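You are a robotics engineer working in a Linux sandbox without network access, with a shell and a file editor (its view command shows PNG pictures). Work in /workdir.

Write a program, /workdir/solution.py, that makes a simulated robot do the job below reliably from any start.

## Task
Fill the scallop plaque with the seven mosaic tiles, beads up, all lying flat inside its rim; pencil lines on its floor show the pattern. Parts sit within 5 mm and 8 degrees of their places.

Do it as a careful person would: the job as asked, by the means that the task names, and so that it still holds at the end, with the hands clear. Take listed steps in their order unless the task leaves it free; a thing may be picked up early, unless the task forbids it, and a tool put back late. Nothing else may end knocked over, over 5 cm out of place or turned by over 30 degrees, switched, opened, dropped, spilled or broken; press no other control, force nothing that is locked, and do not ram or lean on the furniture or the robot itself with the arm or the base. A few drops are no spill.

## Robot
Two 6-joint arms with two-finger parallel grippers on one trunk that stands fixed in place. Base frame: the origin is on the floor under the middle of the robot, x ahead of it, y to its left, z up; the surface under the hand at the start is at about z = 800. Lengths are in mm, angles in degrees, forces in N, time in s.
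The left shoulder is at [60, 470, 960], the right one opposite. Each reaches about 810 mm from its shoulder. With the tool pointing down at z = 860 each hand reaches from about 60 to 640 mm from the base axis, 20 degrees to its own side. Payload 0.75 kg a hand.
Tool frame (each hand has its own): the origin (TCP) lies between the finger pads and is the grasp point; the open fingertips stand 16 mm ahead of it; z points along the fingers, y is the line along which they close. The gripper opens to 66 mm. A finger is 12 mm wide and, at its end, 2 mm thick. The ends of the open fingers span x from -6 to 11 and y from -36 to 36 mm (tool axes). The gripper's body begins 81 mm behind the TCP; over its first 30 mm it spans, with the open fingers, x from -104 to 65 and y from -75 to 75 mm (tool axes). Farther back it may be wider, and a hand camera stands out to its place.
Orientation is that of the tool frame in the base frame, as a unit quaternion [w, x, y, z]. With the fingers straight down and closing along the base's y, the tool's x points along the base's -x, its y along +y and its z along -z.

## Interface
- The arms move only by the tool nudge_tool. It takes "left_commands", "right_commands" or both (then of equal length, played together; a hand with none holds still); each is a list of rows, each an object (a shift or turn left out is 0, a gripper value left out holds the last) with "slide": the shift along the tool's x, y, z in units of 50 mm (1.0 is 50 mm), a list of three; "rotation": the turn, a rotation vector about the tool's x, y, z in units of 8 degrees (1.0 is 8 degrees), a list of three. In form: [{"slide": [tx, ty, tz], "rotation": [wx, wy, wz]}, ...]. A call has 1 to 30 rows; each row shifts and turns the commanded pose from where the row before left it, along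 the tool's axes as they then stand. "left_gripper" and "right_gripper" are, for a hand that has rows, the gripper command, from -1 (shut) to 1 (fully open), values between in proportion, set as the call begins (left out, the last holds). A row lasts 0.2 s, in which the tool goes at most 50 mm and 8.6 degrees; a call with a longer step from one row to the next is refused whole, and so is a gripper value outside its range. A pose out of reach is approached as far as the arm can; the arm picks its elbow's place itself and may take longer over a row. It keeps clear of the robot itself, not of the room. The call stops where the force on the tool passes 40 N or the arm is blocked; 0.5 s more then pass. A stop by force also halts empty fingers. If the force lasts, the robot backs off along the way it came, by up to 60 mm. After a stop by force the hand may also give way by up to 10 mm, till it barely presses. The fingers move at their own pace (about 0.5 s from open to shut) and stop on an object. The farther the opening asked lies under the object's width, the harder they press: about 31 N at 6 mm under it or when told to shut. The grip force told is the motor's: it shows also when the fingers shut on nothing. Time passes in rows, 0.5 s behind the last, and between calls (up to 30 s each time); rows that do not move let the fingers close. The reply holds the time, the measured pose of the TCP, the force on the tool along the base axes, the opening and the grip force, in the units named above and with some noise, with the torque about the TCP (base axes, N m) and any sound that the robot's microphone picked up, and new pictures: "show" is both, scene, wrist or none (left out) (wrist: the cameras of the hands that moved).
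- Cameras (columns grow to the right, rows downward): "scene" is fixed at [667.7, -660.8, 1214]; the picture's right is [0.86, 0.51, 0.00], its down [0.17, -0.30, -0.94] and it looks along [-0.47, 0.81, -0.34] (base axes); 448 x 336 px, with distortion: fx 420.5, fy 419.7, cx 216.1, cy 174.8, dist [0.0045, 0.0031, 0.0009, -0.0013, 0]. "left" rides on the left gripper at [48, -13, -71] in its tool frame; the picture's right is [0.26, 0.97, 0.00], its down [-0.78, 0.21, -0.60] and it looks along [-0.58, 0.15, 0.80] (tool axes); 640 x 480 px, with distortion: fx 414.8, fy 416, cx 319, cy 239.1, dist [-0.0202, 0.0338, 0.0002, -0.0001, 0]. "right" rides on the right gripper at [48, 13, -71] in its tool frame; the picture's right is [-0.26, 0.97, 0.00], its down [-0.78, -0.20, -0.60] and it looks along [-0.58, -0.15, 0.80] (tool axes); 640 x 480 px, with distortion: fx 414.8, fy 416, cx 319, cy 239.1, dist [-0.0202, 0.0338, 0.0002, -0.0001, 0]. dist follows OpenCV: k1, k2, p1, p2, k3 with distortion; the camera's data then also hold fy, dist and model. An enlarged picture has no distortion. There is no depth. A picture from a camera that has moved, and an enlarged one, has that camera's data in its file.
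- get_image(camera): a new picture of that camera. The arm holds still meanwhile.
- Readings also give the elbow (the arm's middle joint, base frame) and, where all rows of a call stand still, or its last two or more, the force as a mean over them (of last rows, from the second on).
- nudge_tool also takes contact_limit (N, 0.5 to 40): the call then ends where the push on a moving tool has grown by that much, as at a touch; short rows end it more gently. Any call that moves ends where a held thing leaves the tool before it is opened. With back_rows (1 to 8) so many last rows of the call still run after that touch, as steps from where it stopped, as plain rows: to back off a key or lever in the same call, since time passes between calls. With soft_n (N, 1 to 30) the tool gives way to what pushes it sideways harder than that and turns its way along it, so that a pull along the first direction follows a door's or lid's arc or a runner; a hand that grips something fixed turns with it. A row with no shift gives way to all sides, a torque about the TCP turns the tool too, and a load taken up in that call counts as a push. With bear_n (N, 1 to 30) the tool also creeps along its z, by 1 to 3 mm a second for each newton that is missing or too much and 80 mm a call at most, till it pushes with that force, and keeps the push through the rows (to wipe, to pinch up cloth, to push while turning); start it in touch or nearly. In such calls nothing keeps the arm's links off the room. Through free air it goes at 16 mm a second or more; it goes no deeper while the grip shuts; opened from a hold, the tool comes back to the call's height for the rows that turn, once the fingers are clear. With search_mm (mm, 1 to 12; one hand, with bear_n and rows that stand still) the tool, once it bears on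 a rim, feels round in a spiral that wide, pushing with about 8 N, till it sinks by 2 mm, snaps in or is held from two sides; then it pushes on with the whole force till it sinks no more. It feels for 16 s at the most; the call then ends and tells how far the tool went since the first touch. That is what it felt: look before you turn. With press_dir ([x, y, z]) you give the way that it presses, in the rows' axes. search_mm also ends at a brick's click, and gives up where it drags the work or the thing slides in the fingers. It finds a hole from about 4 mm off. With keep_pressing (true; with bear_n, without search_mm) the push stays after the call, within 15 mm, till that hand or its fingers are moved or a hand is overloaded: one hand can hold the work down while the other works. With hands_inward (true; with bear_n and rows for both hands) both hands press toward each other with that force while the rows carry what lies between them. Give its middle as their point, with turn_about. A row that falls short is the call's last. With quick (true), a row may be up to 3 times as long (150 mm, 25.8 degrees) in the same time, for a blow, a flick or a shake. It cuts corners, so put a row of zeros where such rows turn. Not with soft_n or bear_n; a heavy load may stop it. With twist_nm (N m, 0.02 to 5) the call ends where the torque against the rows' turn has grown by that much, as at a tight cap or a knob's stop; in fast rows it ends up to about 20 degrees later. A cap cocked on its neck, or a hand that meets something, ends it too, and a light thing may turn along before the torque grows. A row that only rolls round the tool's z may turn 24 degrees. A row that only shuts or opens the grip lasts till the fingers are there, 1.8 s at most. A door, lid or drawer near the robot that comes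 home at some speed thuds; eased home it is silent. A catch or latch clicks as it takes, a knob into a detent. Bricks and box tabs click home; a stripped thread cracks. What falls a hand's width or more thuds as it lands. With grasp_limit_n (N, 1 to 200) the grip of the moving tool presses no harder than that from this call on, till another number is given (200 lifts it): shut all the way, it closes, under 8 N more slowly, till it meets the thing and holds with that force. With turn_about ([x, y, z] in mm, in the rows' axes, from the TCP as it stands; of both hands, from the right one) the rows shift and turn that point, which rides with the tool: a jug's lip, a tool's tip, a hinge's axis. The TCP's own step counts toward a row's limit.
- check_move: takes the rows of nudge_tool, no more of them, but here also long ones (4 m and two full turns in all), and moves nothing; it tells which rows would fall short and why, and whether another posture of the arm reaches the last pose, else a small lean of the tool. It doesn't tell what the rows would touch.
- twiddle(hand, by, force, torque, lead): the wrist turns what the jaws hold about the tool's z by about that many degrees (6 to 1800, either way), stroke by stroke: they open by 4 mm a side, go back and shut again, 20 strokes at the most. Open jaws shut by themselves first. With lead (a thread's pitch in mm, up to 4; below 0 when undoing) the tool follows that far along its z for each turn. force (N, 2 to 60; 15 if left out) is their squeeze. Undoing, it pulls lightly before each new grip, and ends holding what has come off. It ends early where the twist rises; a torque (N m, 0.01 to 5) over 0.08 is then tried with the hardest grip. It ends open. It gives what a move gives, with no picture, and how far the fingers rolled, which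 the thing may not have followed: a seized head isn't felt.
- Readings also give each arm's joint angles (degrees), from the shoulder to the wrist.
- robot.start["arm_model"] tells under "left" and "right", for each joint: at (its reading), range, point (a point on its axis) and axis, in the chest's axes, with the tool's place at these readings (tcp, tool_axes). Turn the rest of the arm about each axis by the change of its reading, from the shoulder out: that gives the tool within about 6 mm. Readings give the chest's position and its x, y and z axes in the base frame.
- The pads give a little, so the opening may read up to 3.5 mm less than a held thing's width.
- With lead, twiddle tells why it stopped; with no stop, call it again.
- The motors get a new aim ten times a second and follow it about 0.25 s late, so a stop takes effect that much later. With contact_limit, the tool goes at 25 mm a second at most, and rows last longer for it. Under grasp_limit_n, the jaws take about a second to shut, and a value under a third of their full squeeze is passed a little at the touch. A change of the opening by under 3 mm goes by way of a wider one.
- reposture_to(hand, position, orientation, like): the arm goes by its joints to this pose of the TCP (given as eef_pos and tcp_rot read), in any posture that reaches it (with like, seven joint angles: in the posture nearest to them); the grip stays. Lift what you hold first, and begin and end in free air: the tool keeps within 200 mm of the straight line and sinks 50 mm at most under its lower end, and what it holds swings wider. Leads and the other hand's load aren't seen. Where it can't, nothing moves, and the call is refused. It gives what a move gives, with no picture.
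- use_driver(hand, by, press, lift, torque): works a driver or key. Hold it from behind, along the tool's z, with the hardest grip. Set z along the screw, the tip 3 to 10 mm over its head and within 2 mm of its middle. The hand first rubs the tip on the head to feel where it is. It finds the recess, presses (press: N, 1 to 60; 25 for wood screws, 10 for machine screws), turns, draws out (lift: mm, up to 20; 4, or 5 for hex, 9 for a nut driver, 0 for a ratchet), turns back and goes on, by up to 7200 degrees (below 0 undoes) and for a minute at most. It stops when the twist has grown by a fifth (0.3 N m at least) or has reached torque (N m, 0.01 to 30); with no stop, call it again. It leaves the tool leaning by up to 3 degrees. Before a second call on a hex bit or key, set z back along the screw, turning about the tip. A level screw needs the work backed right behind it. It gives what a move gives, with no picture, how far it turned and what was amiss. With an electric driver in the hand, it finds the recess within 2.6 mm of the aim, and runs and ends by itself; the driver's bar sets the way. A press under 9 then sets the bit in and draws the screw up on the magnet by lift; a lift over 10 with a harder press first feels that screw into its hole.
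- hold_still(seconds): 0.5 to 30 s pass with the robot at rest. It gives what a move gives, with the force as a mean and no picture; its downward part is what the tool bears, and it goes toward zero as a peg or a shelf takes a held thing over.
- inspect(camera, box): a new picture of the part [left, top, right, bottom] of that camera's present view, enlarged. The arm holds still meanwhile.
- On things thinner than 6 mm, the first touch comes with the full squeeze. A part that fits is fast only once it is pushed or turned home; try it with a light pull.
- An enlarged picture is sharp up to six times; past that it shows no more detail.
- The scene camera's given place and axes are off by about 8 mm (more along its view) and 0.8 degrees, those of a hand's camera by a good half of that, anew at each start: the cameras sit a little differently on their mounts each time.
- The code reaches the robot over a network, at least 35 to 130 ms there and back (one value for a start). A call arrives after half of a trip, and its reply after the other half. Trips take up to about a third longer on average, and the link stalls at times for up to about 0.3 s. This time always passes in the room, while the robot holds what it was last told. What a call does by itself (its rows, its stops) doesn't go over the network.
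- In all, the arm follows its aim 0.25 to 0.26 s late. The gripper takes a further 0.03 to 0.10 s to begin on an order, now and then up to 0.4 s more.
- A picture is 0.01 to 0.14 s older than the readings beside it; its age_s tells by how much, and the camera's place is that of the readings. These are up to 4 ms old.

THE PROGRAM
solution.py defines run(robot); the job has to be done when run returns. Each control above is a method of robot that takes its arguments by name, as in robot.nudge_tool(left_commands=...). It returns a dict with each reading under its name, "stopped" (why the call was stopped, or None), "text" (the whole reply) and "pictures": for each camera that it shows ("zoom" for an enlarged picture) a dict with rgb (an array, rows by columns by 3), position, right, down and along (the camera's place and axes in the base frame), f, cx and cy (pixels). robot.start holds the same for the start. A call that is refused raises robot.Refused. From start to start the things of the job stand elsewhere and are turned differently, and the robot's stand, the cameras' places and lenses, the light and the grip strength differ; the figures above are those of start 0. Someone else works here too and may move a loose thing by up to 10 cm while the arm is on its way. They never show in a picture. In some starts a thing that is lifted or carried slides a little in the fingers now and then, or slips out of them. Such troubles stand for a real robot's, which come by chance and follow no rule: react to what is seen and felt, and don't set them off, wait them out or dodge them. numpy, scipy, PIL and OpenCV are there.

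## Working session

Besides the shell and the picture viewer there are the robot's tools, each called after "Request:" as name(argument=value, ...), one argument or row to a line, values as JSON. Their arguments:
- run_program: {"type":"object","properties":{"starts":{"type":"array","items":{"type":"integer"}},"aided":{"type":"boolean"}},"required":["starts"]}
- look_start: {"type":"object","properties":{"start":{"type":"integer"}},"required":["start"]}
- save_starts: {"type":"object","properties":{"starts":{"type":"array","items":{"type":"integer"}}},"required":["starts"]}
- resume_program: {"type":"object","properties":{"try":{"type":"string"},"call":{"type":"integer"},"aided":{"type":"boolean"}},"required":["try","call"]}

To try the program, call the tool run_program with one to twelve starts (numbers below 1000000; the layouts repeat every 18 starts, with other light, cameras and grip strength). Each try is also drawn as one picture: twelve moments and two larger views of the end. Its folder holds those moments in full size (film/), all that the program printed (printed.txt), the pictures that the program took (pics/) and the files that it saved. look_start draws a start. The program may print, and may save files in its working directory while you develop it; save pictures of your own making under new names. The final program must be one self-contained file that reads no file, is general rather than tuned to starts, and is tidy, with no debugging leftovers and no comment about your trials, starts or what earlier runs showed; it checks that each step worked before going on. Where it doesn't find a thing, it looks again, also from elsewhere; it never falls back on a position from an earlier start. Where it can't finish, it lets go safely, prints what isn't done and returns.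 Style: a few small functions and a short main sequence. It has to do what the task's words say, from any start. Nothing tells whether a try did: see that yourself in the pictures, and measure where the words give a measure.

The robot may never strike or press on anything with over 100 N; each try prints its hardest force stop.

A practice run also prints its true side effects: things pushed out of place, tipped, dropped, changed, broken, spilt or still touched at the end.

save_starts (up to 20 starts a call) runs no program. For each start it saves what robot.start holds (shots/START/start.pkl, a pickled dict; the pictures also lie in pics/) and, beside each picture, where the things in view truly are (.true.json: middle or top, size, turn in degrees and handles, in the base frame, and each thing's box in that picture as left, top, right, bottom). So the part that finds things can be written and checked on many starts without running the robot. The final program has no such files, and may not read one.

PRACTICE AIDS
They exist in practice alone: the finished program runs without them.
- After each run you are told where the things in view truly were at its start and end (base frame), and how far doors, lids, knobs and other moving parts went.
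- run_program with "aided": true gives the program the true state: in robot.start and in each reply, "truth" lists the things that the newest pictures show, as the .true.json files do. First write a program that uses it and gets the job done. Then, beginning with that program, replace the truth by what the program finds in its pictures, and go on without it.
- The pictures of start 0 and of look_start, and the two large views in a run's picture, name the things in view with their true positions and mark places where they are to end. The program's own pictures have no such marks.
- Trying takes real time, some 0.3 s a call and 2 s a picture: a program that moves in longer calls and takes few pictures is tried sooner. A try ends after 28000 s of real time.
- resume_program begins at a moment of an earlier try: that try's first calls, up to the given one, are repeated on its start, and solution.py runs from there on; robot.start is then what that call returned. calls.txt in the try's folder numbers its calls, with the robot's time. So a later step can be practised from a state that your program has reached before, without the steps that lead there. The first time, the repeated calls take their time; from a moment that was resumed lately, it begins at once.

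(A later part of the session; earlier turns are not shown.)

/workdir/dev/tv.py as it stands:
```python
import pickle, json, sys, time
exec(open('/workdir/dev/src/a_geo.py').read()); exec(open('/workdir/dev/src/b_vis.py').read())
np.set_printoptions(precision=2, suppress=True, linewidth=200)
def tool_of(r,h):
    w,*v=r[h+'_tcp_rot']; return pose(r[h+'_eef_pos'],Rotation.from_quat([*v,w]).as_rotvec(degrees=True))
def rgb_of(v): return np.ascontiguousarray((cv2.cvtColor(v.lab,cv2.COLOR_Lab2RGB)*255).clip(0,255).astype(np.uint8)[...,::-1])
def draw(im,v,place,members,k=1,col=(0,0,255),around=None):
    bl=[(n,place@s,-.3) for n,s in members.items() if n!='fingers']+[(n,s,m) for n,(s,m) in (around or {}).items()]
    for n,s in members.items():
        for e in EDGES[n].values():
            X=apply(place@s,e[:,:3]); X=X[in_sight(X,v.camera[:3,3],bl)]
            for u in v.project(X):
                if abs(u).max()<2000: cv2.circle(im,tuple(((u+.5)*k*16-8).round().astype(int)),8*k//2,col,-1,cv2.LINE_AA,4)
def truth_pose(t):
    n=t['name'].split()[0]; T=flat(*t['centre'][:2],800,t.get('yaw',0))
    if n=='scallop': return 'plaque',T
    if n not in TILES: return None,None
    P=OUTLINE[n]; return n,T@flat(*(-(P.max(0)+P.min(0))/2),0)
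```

View /workdir/dev/v.png

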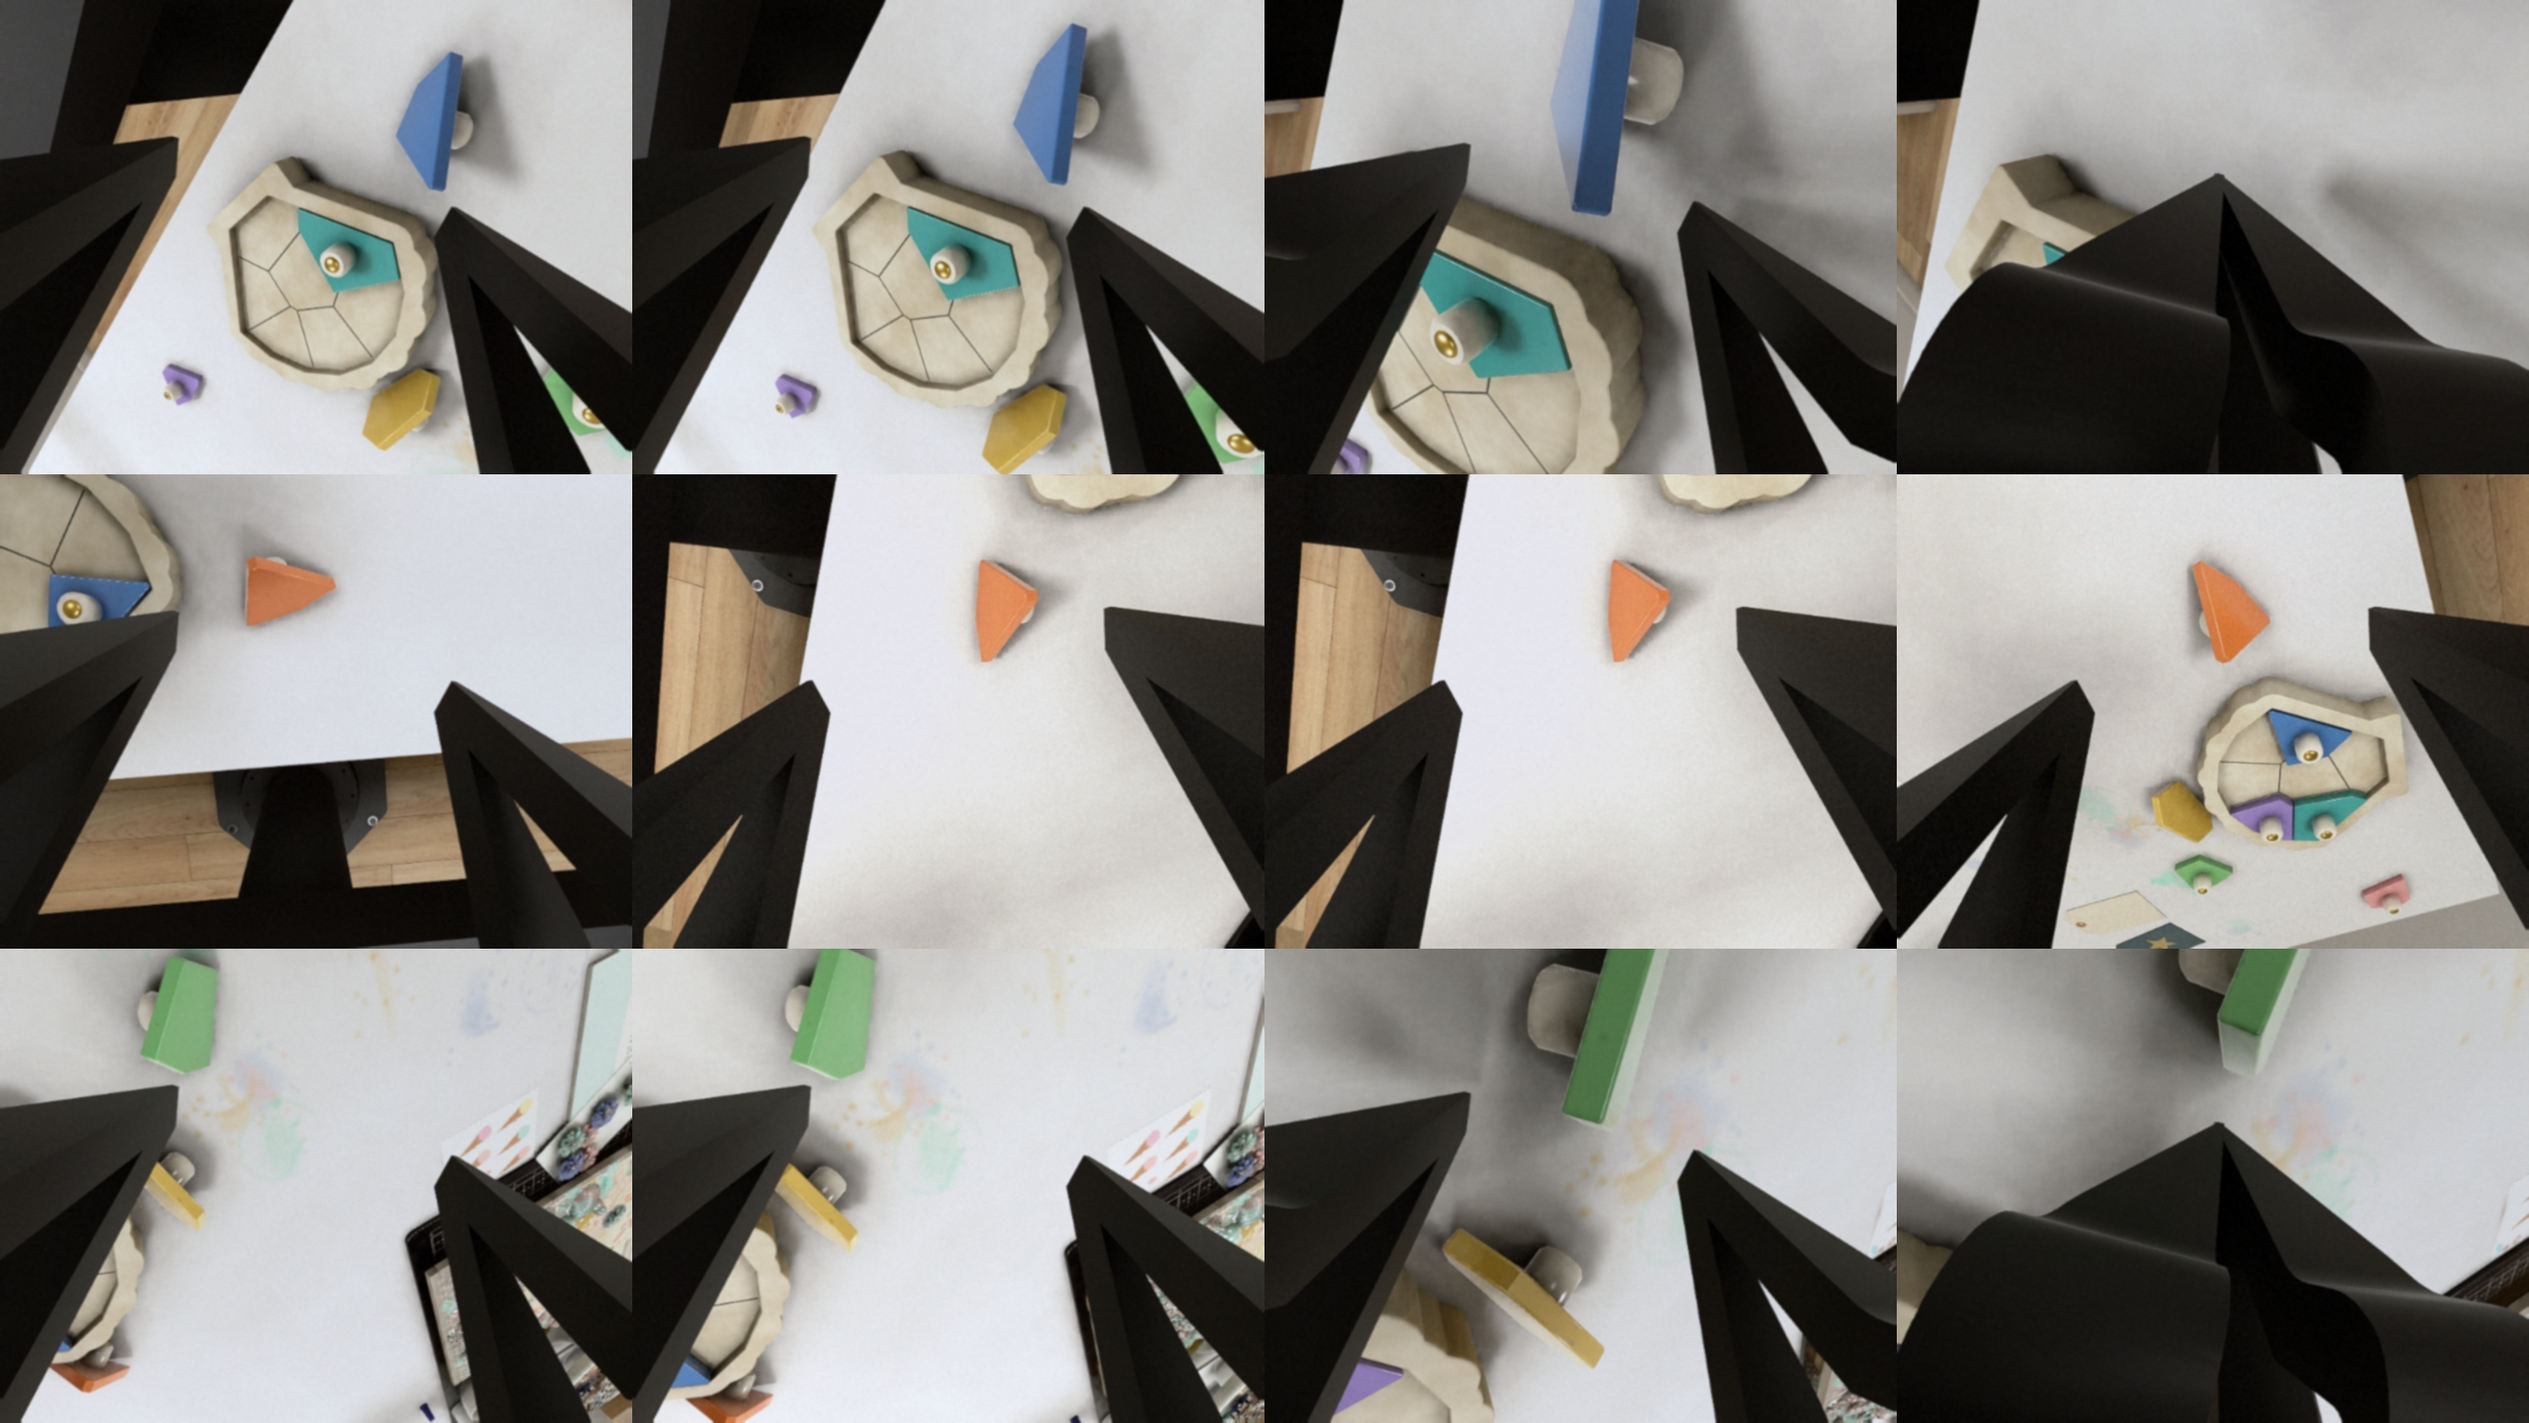

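```bash
cd /workdir/dev; for rg in 848,876; do awk -v r=$rg 'BEGIN{split(r,a,",")} {n=substr($1,2)+0} n>=a[1]&&n<=a[2]' ../runs/020_start1/trace.txt | grep -v "not where" | cut -c1-130; done;  for rg in 704,830; do awk -v r=$rg 'BEGIN{split(r,a,",")} {n=substr($1,2)+0} n>=a[1]&&n<=a[2]' ../runs/020_start4/trace.txt | cut -c1-130; done; python3 ov.py 020_start1 4 850 853 855 857 plain; cp v.png v2.png; python3 ov.py 020_start4 4 717 721 723 728 732 753 794 802 plain; python3 -c "
import cv2,numpy as np
cv2.imwrite('v.png',np.vstack([cv2.imread('v2.png'),cv2.imread('v.png')]))"
```

```text
[848 1187] TURN pink
[849 1191]       step r [ 330. -470. 1040.] err [-0.3 -0.1  1. ] [-0.5 -0.5 -0. ] bias [-0.19, -0.46, 0.08, 0.21, -0.26, -0.11] 65
[850 1194]       step l [ 471.3  262.4 1060.2] err [-0.9 -0.7 -1.1] [-0.  -0.1  0.1] bias [0.07, 0.66, -0.99, -0.07, 0.44, 0.07] 6
[851 1194]  OVER pink [471.  123.7 802.1] slope 15 dir 30 misfit 8.7
[852 1196]       step l [430.4 134.6 976.5] err [-0.5 -0.8 -1.6] [-0.1  0.1 -0.2] bias [0.08, 0.64, -1.03, -0.07, 0.49, 0.04] 66.0
[853 1196]  OVER pink [467.4 141.6 815.5] slope 30 dir -70 misfit 6.3
[854 1201]       step l [465.6 148.4 981.7] err [ 0.5 -0.2  0.6] [-0.1 -0.2 -0.1] bias [0.08, 0.65, -1.02, -0.06, 0.51, 0.01] 66.0
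[855 1201]  OVER pink [466.  143.8 809. ] slope 15 dir 40 misfit 7.9
[856 1208]       step l [465.8 160.4 981.1] err [-1.5 -0.2 -0.9] [ 0.   0.1 -0.2] bias [0.1, 0.7, -1.14, -0.05, 0.57, 0.01] 66.0
[857 1208]  OVER pink [464.9 141.1 823.8] slope 30 dir -40 misfit 7.1
[857 1208] SETBACK it does not show how the pink tile lies
[859 1210]       step l [ 450.7  211.9 1060.2] err [-0.4 -0.2  1.8] [ 0.1 -0.1 -0. ] bias [0.12, 0.7, -1.08, -0.07, 0.5, 0.01] 66.
[861 1213]       step l [ 460.1  289.5 1071.2] err [ 0.4  0.3 -1.4] [-0.   0.1  0.3] bias [0.1, 0.68, -1.1, -0.04, 0.52, 0.06] 66.
[863 1216]       step l [ 350.    84.4 1060.2] err [-1.7 -1.8 -2. ] [0.2 0.1 0. ] bias [0.16, 0.63, -1.1, -0.06, 0.52, 0.12] 66.0
[865 1219]       step l [ 340.   189.5 1071.2] err [0.2 0.1 1.9] [-0.2 -0.   0.1] bias [0.14, 0.65, -1.04, -0.03, 0.49, 0.11] 66.0
[867 1222]       step l [ 440.   419.5 1071.2] err [0.3 1.3 1.9] [-0.1 -0.2  0.4] bias [0.09, 0.66, -0.99, -0.03, 0.46, 0.14] 66.0
[868 1222] TURN pink
[869 1226]       step l [ 435.1  131.5 1069.3] err [-1.  -1.3 -1.1] [0.  0.2 0.3] bias [0.12, 0.61, -0.93, -0.0, 0.39, 0.21] 66.0
[870 1226]  OVER pink [457.7 142.7 825.6] slope 45 dir 165 misfit 7.4
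[871 1228]       step l [450.6 142.7 981.7] err [ 0.8 -1.   0.4] [-0.  -0.2  0.1] bias [0.14, 0.61, -0.88, -0.05, 0.4, 0.26] 66.0
[872 1228]  OVER pink [465.5 144.2 827.3] slope 45 dir -40 misfit 7.8
[873 1233]       step l [461.3 159.9 981.1] err [ 0.2  0.  -1.3] [-0.   0.3  0. ] bias [0.12, 0.56, -0.85, -0.01, 0.37, 0.24] 66.0
[874 1233]  OVER pink [465.2 141.2 825. ] slope 30 dir -40 misfit 7.2
[875 1238]       step l [468.7 147.3 981.7] err [0.3 1.  0.6] [-0.2 -0.2 -0.3] bias [0.09, 0.61, -0.91, 0.02, 0.41, 0.14] 66.0
[876 1238]  OVER pink [466.6 139.  834.5] slope 45 dir 160 misfit 7.5
[876 1238] SETBACK it does not show how the pink tile lies
[704 1043] TURN green
[705 1048]       step r [ 330. -470. 1040.] err [-3.4  1.1 -1.8] [-0.1  0.2  0.5] bias [-0.12, 0.15, -0.16, 0.04, 0.04, -0.27] 65.
[706 1052]       step l [ 369.6  136.7 1068.8] err [ 3.  -2.  -2.4] [0.  0.1 0.1] bias [0.32, -0.37, 0.1, -0.0, 0.21, 0.18] 66.0
[707 1052]  OVER green [451.9 134.6 815.5] slope 138 dir -140 misfit 0.8
[707 1052] SETBACK the green tile is not where it was
[708 1056]       step l [453.7 141.4 981.7] err [0.8 1.8 3.1] [-0.3 -0.2 -0.1] bias [0.27, -0.29, 0.09, 0.02, 0.2, 0.11] 66.0
[709 1056]  OVER green [455.1 131.6 818.5] slope 138 dir -140 misfit 0.6
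[709 1056] SETBACK the green tile is not where it was
[710 1064]       step l [450.1 126.6 981.7] err [-0.6 -0.   2.3] [-0.1 -0.1  0.3] bias [0.28, -0.27, 0.13, 0.02, 0.14, 0.16] 66.0
[711 1064]  OVER green [454.6 134.7 814.8] slope 138 dir -140 misfit 0.6
[711 1064] SETBACK the green tile is not where it was
[712 1069]       step l [438.4 134.7 981.1] err [0.5 0.5 1.5] [-0.  -0.1 -0.2] bias [0.27, -0.27, 0.2, 0.01, 0.08, 0.11] 66.0
[713 1069]  OVER green [454.8 133.7 817.6] slope 138 dir -140 misfit 0.8
[713 1069] SETBACK the green tile is not where it was
[713 1069] RIGHTING green slope 138 misfits [0.8 0.6 0.6 0.8] edge [ 443.2  119.   829.7 -140. ] left 35 90 release [473.   21.  8
[714 1072]       step l [424.4 133.2 950.5] err [0.5 0.4 0.7] [-0.1  0.2  0.3] bias [0.23, -0.29, 0.27, 0.07, 0.02, 0.08] 66.0
[715 1072]  OVER green [452.1 138.5 825.9] slope 105 dir -155 misfit 1.6
[716 1074]       step l [431.8 137.1 916. ] err [-0.5 -1.2  2. ] [-0.2  0.1  0. ] bias [0.25, -0.27, 0.34, 0.12, -0.04, 0.05] 66.0
[717 1074]  OVER green [450.1 136.8 817. ] slope 75 dir 25 misfit 0.5
[718 1077]       step l [429.5 108.7 862. ] err [-1.  -0.3  0.7] [-0.   0.1  0.1] bias [0.26, -0.25, 0.35, 0.15, -0.08, 0.04] 54.0
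[719 1078]       step l [440.5 117.9 841.5] err [ 0.3 -0.6  1.3] [-0.4 -0.2 -0.1] bias [0.25, -0.2, 0.31, 0.15, -0.0, 0.06] 54.0
[720 1080]       step l [447.1 123.4 829.2] err [ 0.2 -0.8  1.7] [-0.4 -0.2 -0.1] bias [0.25, -0.13, 0.27, 0.16, 0.06, 0.07] 54.0
[723 1082]       grip 0 8.4
[723 1082] SETBACK the green tile is not where it was
[724 1084]       step l [450.3 125.9 907.4] err [-0.3  1.2 -3.3] [ 0.3  0.2 -0.1] bias [0.25, -0.17, 0.2, 0.15, 0.1, 0.08] 7.2
[725 1088]       step l [473.   21.  913.7] err [-0.3  1.7  0.1] [ 0.5 -0.3  0.1] bias [0.27, -0.09, 0.1, 0.03, 0.14, 0.12] 6.8
[726 1089]       step l [473.   21.  868.7] err [0.5 0.7 0.4] [ 0.2 -0.2  0.1] bias [0.27, -0.07, 0.08, -0.04, 0.16, 0.16] 6.8
[727 1091]       step l [473.   21.  848.7] err [-0.2  0.3  0.8] [ 0.2 -0.2  0.2] bias [0.27, -0.03, 0.04, -0.13, 0.19, 0.23] 6.8
[730 1094]       grip 50 50.0
[731 1096]       step l [471.6  43.4 886.2] err [-0.3  0.9 -3.1] [ 0.3  0.3 -0.3] bias [0.25, -0.1, 0.08, -0.13, 0.11, 0.19] 50.0
[733 1098]       step l [ 315.3   76.4 1031.5] err [-2.1  3.6 -0.7] [-0.2  0.   0. ] bias [0.23, 0.16, -0.39, -0.12, 0.34, 0.12] 6
[735 1098]  locate plaque [311.8  77.5 802.9  -2.1   1.5 -73.6] [(np.float64(0.72), 1631)]
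[736 1104]       step l [ 310.9   74.2 1031.5] err [-0.8 -0.9  0.6] [-0.2  0.2 -0. ] bias [0.23, 0.14, -0.31, -0.07, 0.29, 0.12] 6
[738 1104]  locate plaque [313.3  80.1 799.1  -1.8   1.6 -73.5] [(np.float64(0.82), 1554)]
[738 1104] LAID yellow [ 0.4 -0.1 -0.4] 0.2; teal [-0.6  0.1  0.2] 0.2; orange [ 1.7 -1.4 -0.4] -0.1; purple [-0.9  0.1  0.6] -0.1
[739 1108]       step l [ 441.1  128.  1045.5] err [-0.2  3.  -1.5] [ 0.3  0.4 -0. ] bias [0.18, 0.17, -0.41, -0.05, 0.26, 0.07] 6
[741 1112]       step l [ 459.5  169.7 1071.2] err [-1.2 -0.8  3.6] [-0.  -0.   0.1] bias [0.21, 0.15, -0.24, -0.06, 0.11, 0.08] 6
[743 1118]       step l [ 330.  470. 1040.] err [-0.7 -2.7  0.1] [-0.3 -0.1 -0.2] bias [0.28, 0.19, -0.28, 0.01, 0.13, 0.09] 66.0
[744 1121]       step r [ 483.1 -175.9 1045.5] err [-0.2  1.9  0.5] [ 0.1 -0.2  0.1] bias [-0.16, 0.14, -0.15, 0.04, 0.08, -0.29] 
[746 1125]       step r [ 330. -470. 1040.] err [-1.1 -2.1 -1.6] [ 0.3  0.2 -0.2] bias [-0.02, 0.15, -0.21, -0.03, 0.1, -0.19] 65.
[747 1128]       step l [ 495.6  257.2 1060.2] err [-2.2  1.5 -2.9] [0.2 0.2 0.1] bias [0.27, 0.32, -0.6, -0.01, 0.27, 0.11] 66.0
[749 1132]       step l [ 330.  470. 1040.] err [ 2.1 -2.1 -1.7] [-0.1 -0.2 -0.2] bias [0.35, 0.26, -0.62, -0.01, 0.39, 0.13] 66.0
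[750 1135]       step r [ 400.1 -200.5 1071.2] err [ 1.1  1.2 -0.4] [ 0.2 -0.   0.1] bias [-0.02, 0.1, -0.16, -0.05, 0.11, -0.16] 
[751 1135] TURN green
[752 1139]       step r [ 335.   -16.  1027.7] err [-1.9  0.1  0.2] [ 0.1  0.1 -0.1] bias [-0.06, 0.14, -0.22, -0.06, 0.12, -0.22]
[753 1139] SETBACK the green tile is nowhere to be seen
[755 1144]       step r [ 330. -470. 1040.] err [-1.1 -0.2  0.2] [-0.1  0.2 -0.2] bias [-0.07, 0.15, -0.23, -0.04, 0.07, -0.28] 65
[756 1146]       step l [ 420.5  279.7 1071.2] err [-1.8  2.3 -2.6] [ 0.  -0.2  0.1] bias [0.33, 0.44, -1.0, -0.04, 0.62, 0.13] 66
[758 1150]       step l [ 330.  470. 1040.] err [ 2.8 -2.5 -0.3] [ 0.   0.2 -0.2] bias [0.43, 0.31, -0.88, -0.03, 0.6, 0.19] 66.0
[759 1152]       step r [ 465.6 -297.2 1060.2] err [-4.1  2.5 -0.9] [ 0.3 -0.1  0.1] bias [-0.15, 0.3, -0.48, -0.08, 0.2, -0.34] 6
[761 1155]       step r [ 330. -470. 1040.] err [ 1.2  1.9 -1.1] [-0.   0.2  0.2] bias [-0.23, 0.22, -0.45, -0.08, 0.21, -0.38] 65
[762 1158]       step l [ 310.4  239.6 1071.2] err [ 0.  -1.3  0.6] [0.1 0.  0.1] bias [0.46, 0.26, -0.8, -0.03, 0.56, 0.23] 66.0
[764 1161]       step l [ 294.1   26.9 1045.5] err [-0.3 -2.5  1.2] [ 0.1  0.2 -0.2] bias [0.49, 0.12, -0.53, -0.01, 0.38, 0.22] 6
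[766 1164]       step l [447.7  22.3 990.1] err [2.1 3.1 0.6] [ 0.2 -0.1  0.1] bias [0.42, 0.15, -0.56, -0.02, 0.35, 0.18] 66.0
[767 1164] TURN green
[768 1166]       step l [ 393.9  100.1 1045.5] err [-1.9  0.7  4.2] [-0.  -0.1  0.1] bias [0.45, 0.23, -0.52, -0.04, 0.25, 0.21] 6
[769 1166] SETBACK the green tile is nowhere to be seen
[771 1170]       step l [ 559.7  439.5 1071.2] err [-0.4  0.3 -2.1] [-0.  -0.   0.2] bias [0.44, 0.27, -0.67, -0.03, 0.35, 0.27] 6
[773 1176]       step l [ 192.5  -54.1 1069.3] err [-0.8 -1.7 -1.3] [-0.1  0.   0.2] bias [0.47, 0.19, -0.59, -0.05, 0.34, 0.35] 6
[775 1183]       step l [ 330.  470. 1040.] err [2.8 0.4 1.6] [-0.1  0.  -0.1] bias [0.44, 0.09, -0.44, -0.03, 0.29, 0.29] 66.0
[776 1186]       step r [ 508.1 -329.3 1060.2] err [-2.7 -1.7  1.9] [ 0.  -0.3 -0.1] bias [-0.21, 0.42, -0.7, -0.08, 0.32, -0.37] 
[778 1189]       step r [ 330. -470. 1040.] err [ 0.7 -0.3  1.2] [0.  0.2 0. ] bias [-0.2, 0.37, -0.6, -0.08, 0.23, -0.36] 65.6
[779 1191]       step l [ 290.5  389.9 1071.2] err [ 0.6 -1.8 -0.2] [-0.2  0.1 -0.2] bias [0.48, 0.05, -0.4, 0.01, 0.29, 0.29] 66.
[781 1194]       step l [ 330.  470. 1040.] err [-0.6  1.9  2.3] [0.  0.1 0. ] bias [0.4, 0.06, -0.33, 0.01, 0.18, 0.21] 66.0
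[782 1197]       step r [ 230.1 -299.5 1071.2] err [-0.3  1.8  1.5] [ 0.   0.1 -0.3] bias [-0.23, 0.32, -0.49, -0.12, 0.16, -0.45]
[783 1197] TURN green
[784 1200]       step r [ 417.1  -75.9 1045.5] err [ 4.1 -0.7 -0.7] [-0.2 -0.1  0.1] bias [-0.17, 0.17, -0.27, -0.08, 0.06, -0.37]
[785 1200]  OVER green [329.6  93.  826.4] slope 180 dir 75 misfit 0.6
[785 1200] SETBACK the green tile is not where it was
[786 1205]       step r [ 330. -470. 1040.] err [-1.1 -0.9 -0.2] [-0.1  0.3  0.1] bias [-0.15, 0.16, -0.27, -0.06, 0.0, -0.33] 65.
[787 1208]       step l [336.6  93.  981.7] err [-0.3 -0.8  3.1] [-0.3 -0.3 -0.3] bias [0.42, 0.11, -0.27, -0.01, 0.16, 0.18] 66.0
[788 1208]  OVER green [330.2  72.9 837.6] slope 180 dir -120 misfit 1.1
[788 1208] SETBACK the green tile is not where it was
[789 1215]       step l [323.4  74.7 981.7] err [ 0.4 -0.4 -0.5] [ 0.2 -0.1  0.3] bias [0.44, 0.05, -0.21, -0.05, 0.1, 0.25] 66.0
[790 1215]  OVER green [329.5  75.2 833.7] slope 180 dir -5 misfit 0.6
[790 1215] SETBACK the green tile is not where it was
[791 1219]       step l [327.7  68.4 981.7] err [ 1.2 -0.3  1.3] [-0.3  0.1 -0.4] bias [0.4, 0.06, -0.17, -0.02, 0.12, 0.15] 66.0
[792 1219]  OVER green [330.2  75.9 832.4] slope 180 dir -120 misfit 0.5
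[792 1219] SETBACK the green tile is not where it was
[792 1219] RIGHTING green slope 180 misfits [0.9 1.1 0.6 0.5] edge [ 318.    61.6  840.2 -120. ] left 35 90 release [273.1 -80.6 8
[793 1224]       step l [295.5  68.5 961. ] err [ 0.6 -0.4  1.6] [-0.5  0.2  0. ] bias [0.37, 0.1, -0.13, 0.04, 0.14, 0.11] 66.0
[794 1224]  OVER green [333.1  80.9 829.1] slope 180 dir -5 misfit 0.3
[795 1225]       step l [304.5  72.2 928.7] err [-0.8 -0.7  0.6] [-0.   0.  -0.1] bias [0.39, 0.1, -0.11, 0.05, 0.12, 0.1] 66.0
[796 1225]  OVER green [334.3  81.8 829.5] slope 180 dir 80 misfit 0.4
[797 1228]       step l [312.4  44.8 872.2] err [-0.5 -3.2  1.3] [ 0.   0.1 -0.4] bias [0.42, -0.02, 0.17, 0.03, -0.01, -0.02] 54.
[798 1230]       step l [319.5  57.3 851.7] err [ 0.9 -0.5 10.3] [-1.  -0.2 -0.2] bias [0.4, 0.28, 0.07, 0.04, 0.01, -0.07] 54.0
[799 1231]       step l [319.5  57.3 851.7] err [-1.5  0.9 -0.9] [ 0.1  0.2 -0.1] bias [0.4, 0.31, -0.02, 0.06, 0.04, -0.07] 54.0
[800 1232]       step l [323.8  64.7 839.4] err [-5.6 -5.8 10.5] [-1.3 -0.2 -0.7] bias [0.56, 0.74, -0.05, 0.12, 0.05, -0.07] 53.6
[801 1234]       step l [323.8  64.7 839.4] err [-5.4 -5.9 10.2] [-1.2 -0.2 -0.8] bias [0.72, 0.99, -0.06, 0.16, 0.05, -0.07] 52.8
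[804 1236]       grip 0 0.0
[804 1236] SETBACK the fingers missed the edge of the green tile
[807 1238]       grip 50 47.2
[808 1241]       step l [314.6  47.4 884.2] err [ 0.9  2.4 -7.2] [0.6 0.3 0.6] bias [0.66, 0.84, -0.07, 0.2, 0.05, -0.0] 50.4
[810 1244]       step l [ 316.8   80.1 1031.5] err [ 4.6 -0.2 -5.8] [0.8 0.1 0.1] bias [0.62, 0.57, 0.23, 0.12, -0.06, -0.02] 66.0
[812 1244]  locate plaque [316.5  78.4 803.   -2.7   1.  -71.9] [(np.float64(0.7), 1522)]
[813 1251]       step l [ 313.5   76.6 1031.5] err [ 1.7  0.9 -5.3] [0.9 0.3 0.6] bias [0.58, 0.41, 0.27, 0.1, -0.15, 0.05] 66.0
[815 1251]  locate plaque [317.6  80.1 797.3  -2.4   0.8 -71.3] [(np.float64(0.72), 1649)]
[816 1258]       step l [ 294.4   93.5 1029.8] err [1.4 1.1 0.2] [ 0.1 -0.1  0.1] bias [0.54, 0.41, 0.27, 0.07, -0.15, 0.03] 66.0
[818 1258]  locate plaque [315.7  79.7 800.3  -2.6   1.3 -71.6] [(np.float64(0.73), 1541)]
[818 1258] SETBACK the orange tile is not where it was
[818 1258] LAID yellow [-0.4 -0.  -0.3] 0.4; teal [-0.3 -0.   0.3] 0.3; blue [0.1 3.2 5.3] -0.6; purple [-0.7 -0.1  0.4] 0.3;
[819 1264]       step l [ 340.3   60.5 1071.2] err [ 1.4  1.2 -8.4] [0.6 0.1 0.2] bias [0.52, 0.4, -0.02, -0.0, 0.03, -0.01] 66.0
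[820 1264]  locate orange [354.9  42.4 816.9  -2.9  -0.  -69.1] [(np.float64(0.75), 138)]
[821 1268]       step l [ 330.  470. 1040.] err [ 0.  -0.2 -1.3] [-0.1  0.3  0.5] bias [0.52, 0.35, -0.03, 0.02, 0.02, 0.08] 66.0
[822 1272]       step r [ 312.4 -110.4 1068.8] err [0.5 0.7 1.2] [ 0.1 -0.1 -0. ] bias [-0.15, 0.12, -0.16, -0.06, -0.05, -0.33] 6
[824 1275]       step r [ 210.9  -63.9 1068.8] err [ 2.7  0.8 -1. ] [0.1 0.  0.2] bias [-0.09, 0.06, -0.09, -0.06, -0.03, -0.24] 6
[826 1278]       step r [ 290.3 -199.5 1071.2] err [3.8 3.  0.5] [ 0.2 -0.4 -0. ] bias [-0.08, -0.08, 0.14, -0.02, -0.03, -0.23] 6
[828 1282]       step r [ 330. -470. 1040.] err [-0.3  1.8 -1.4] [-0.1  0.5  0.1] bias [-0.17, -0.14, 0.13, 0.01, -0.07, -0.3] 65.
[829 1284]       step l [ 220.4  339.6 1071.2] err [ 1.3 -1.9 -0.4] [0.4 0.2 0.5] bias [0.53, 0.21, 0.07, 0.04, -0.02, 0.2] 66.0
[830 1284] ENTRY orange [-9.3  3.9  4.2] clear 1.56
[830 1284] ROUTE orange [354.9  42.4 816.9  -2.9  -0.  -69.1] 238 cost 2.3 left 60 0 None
```

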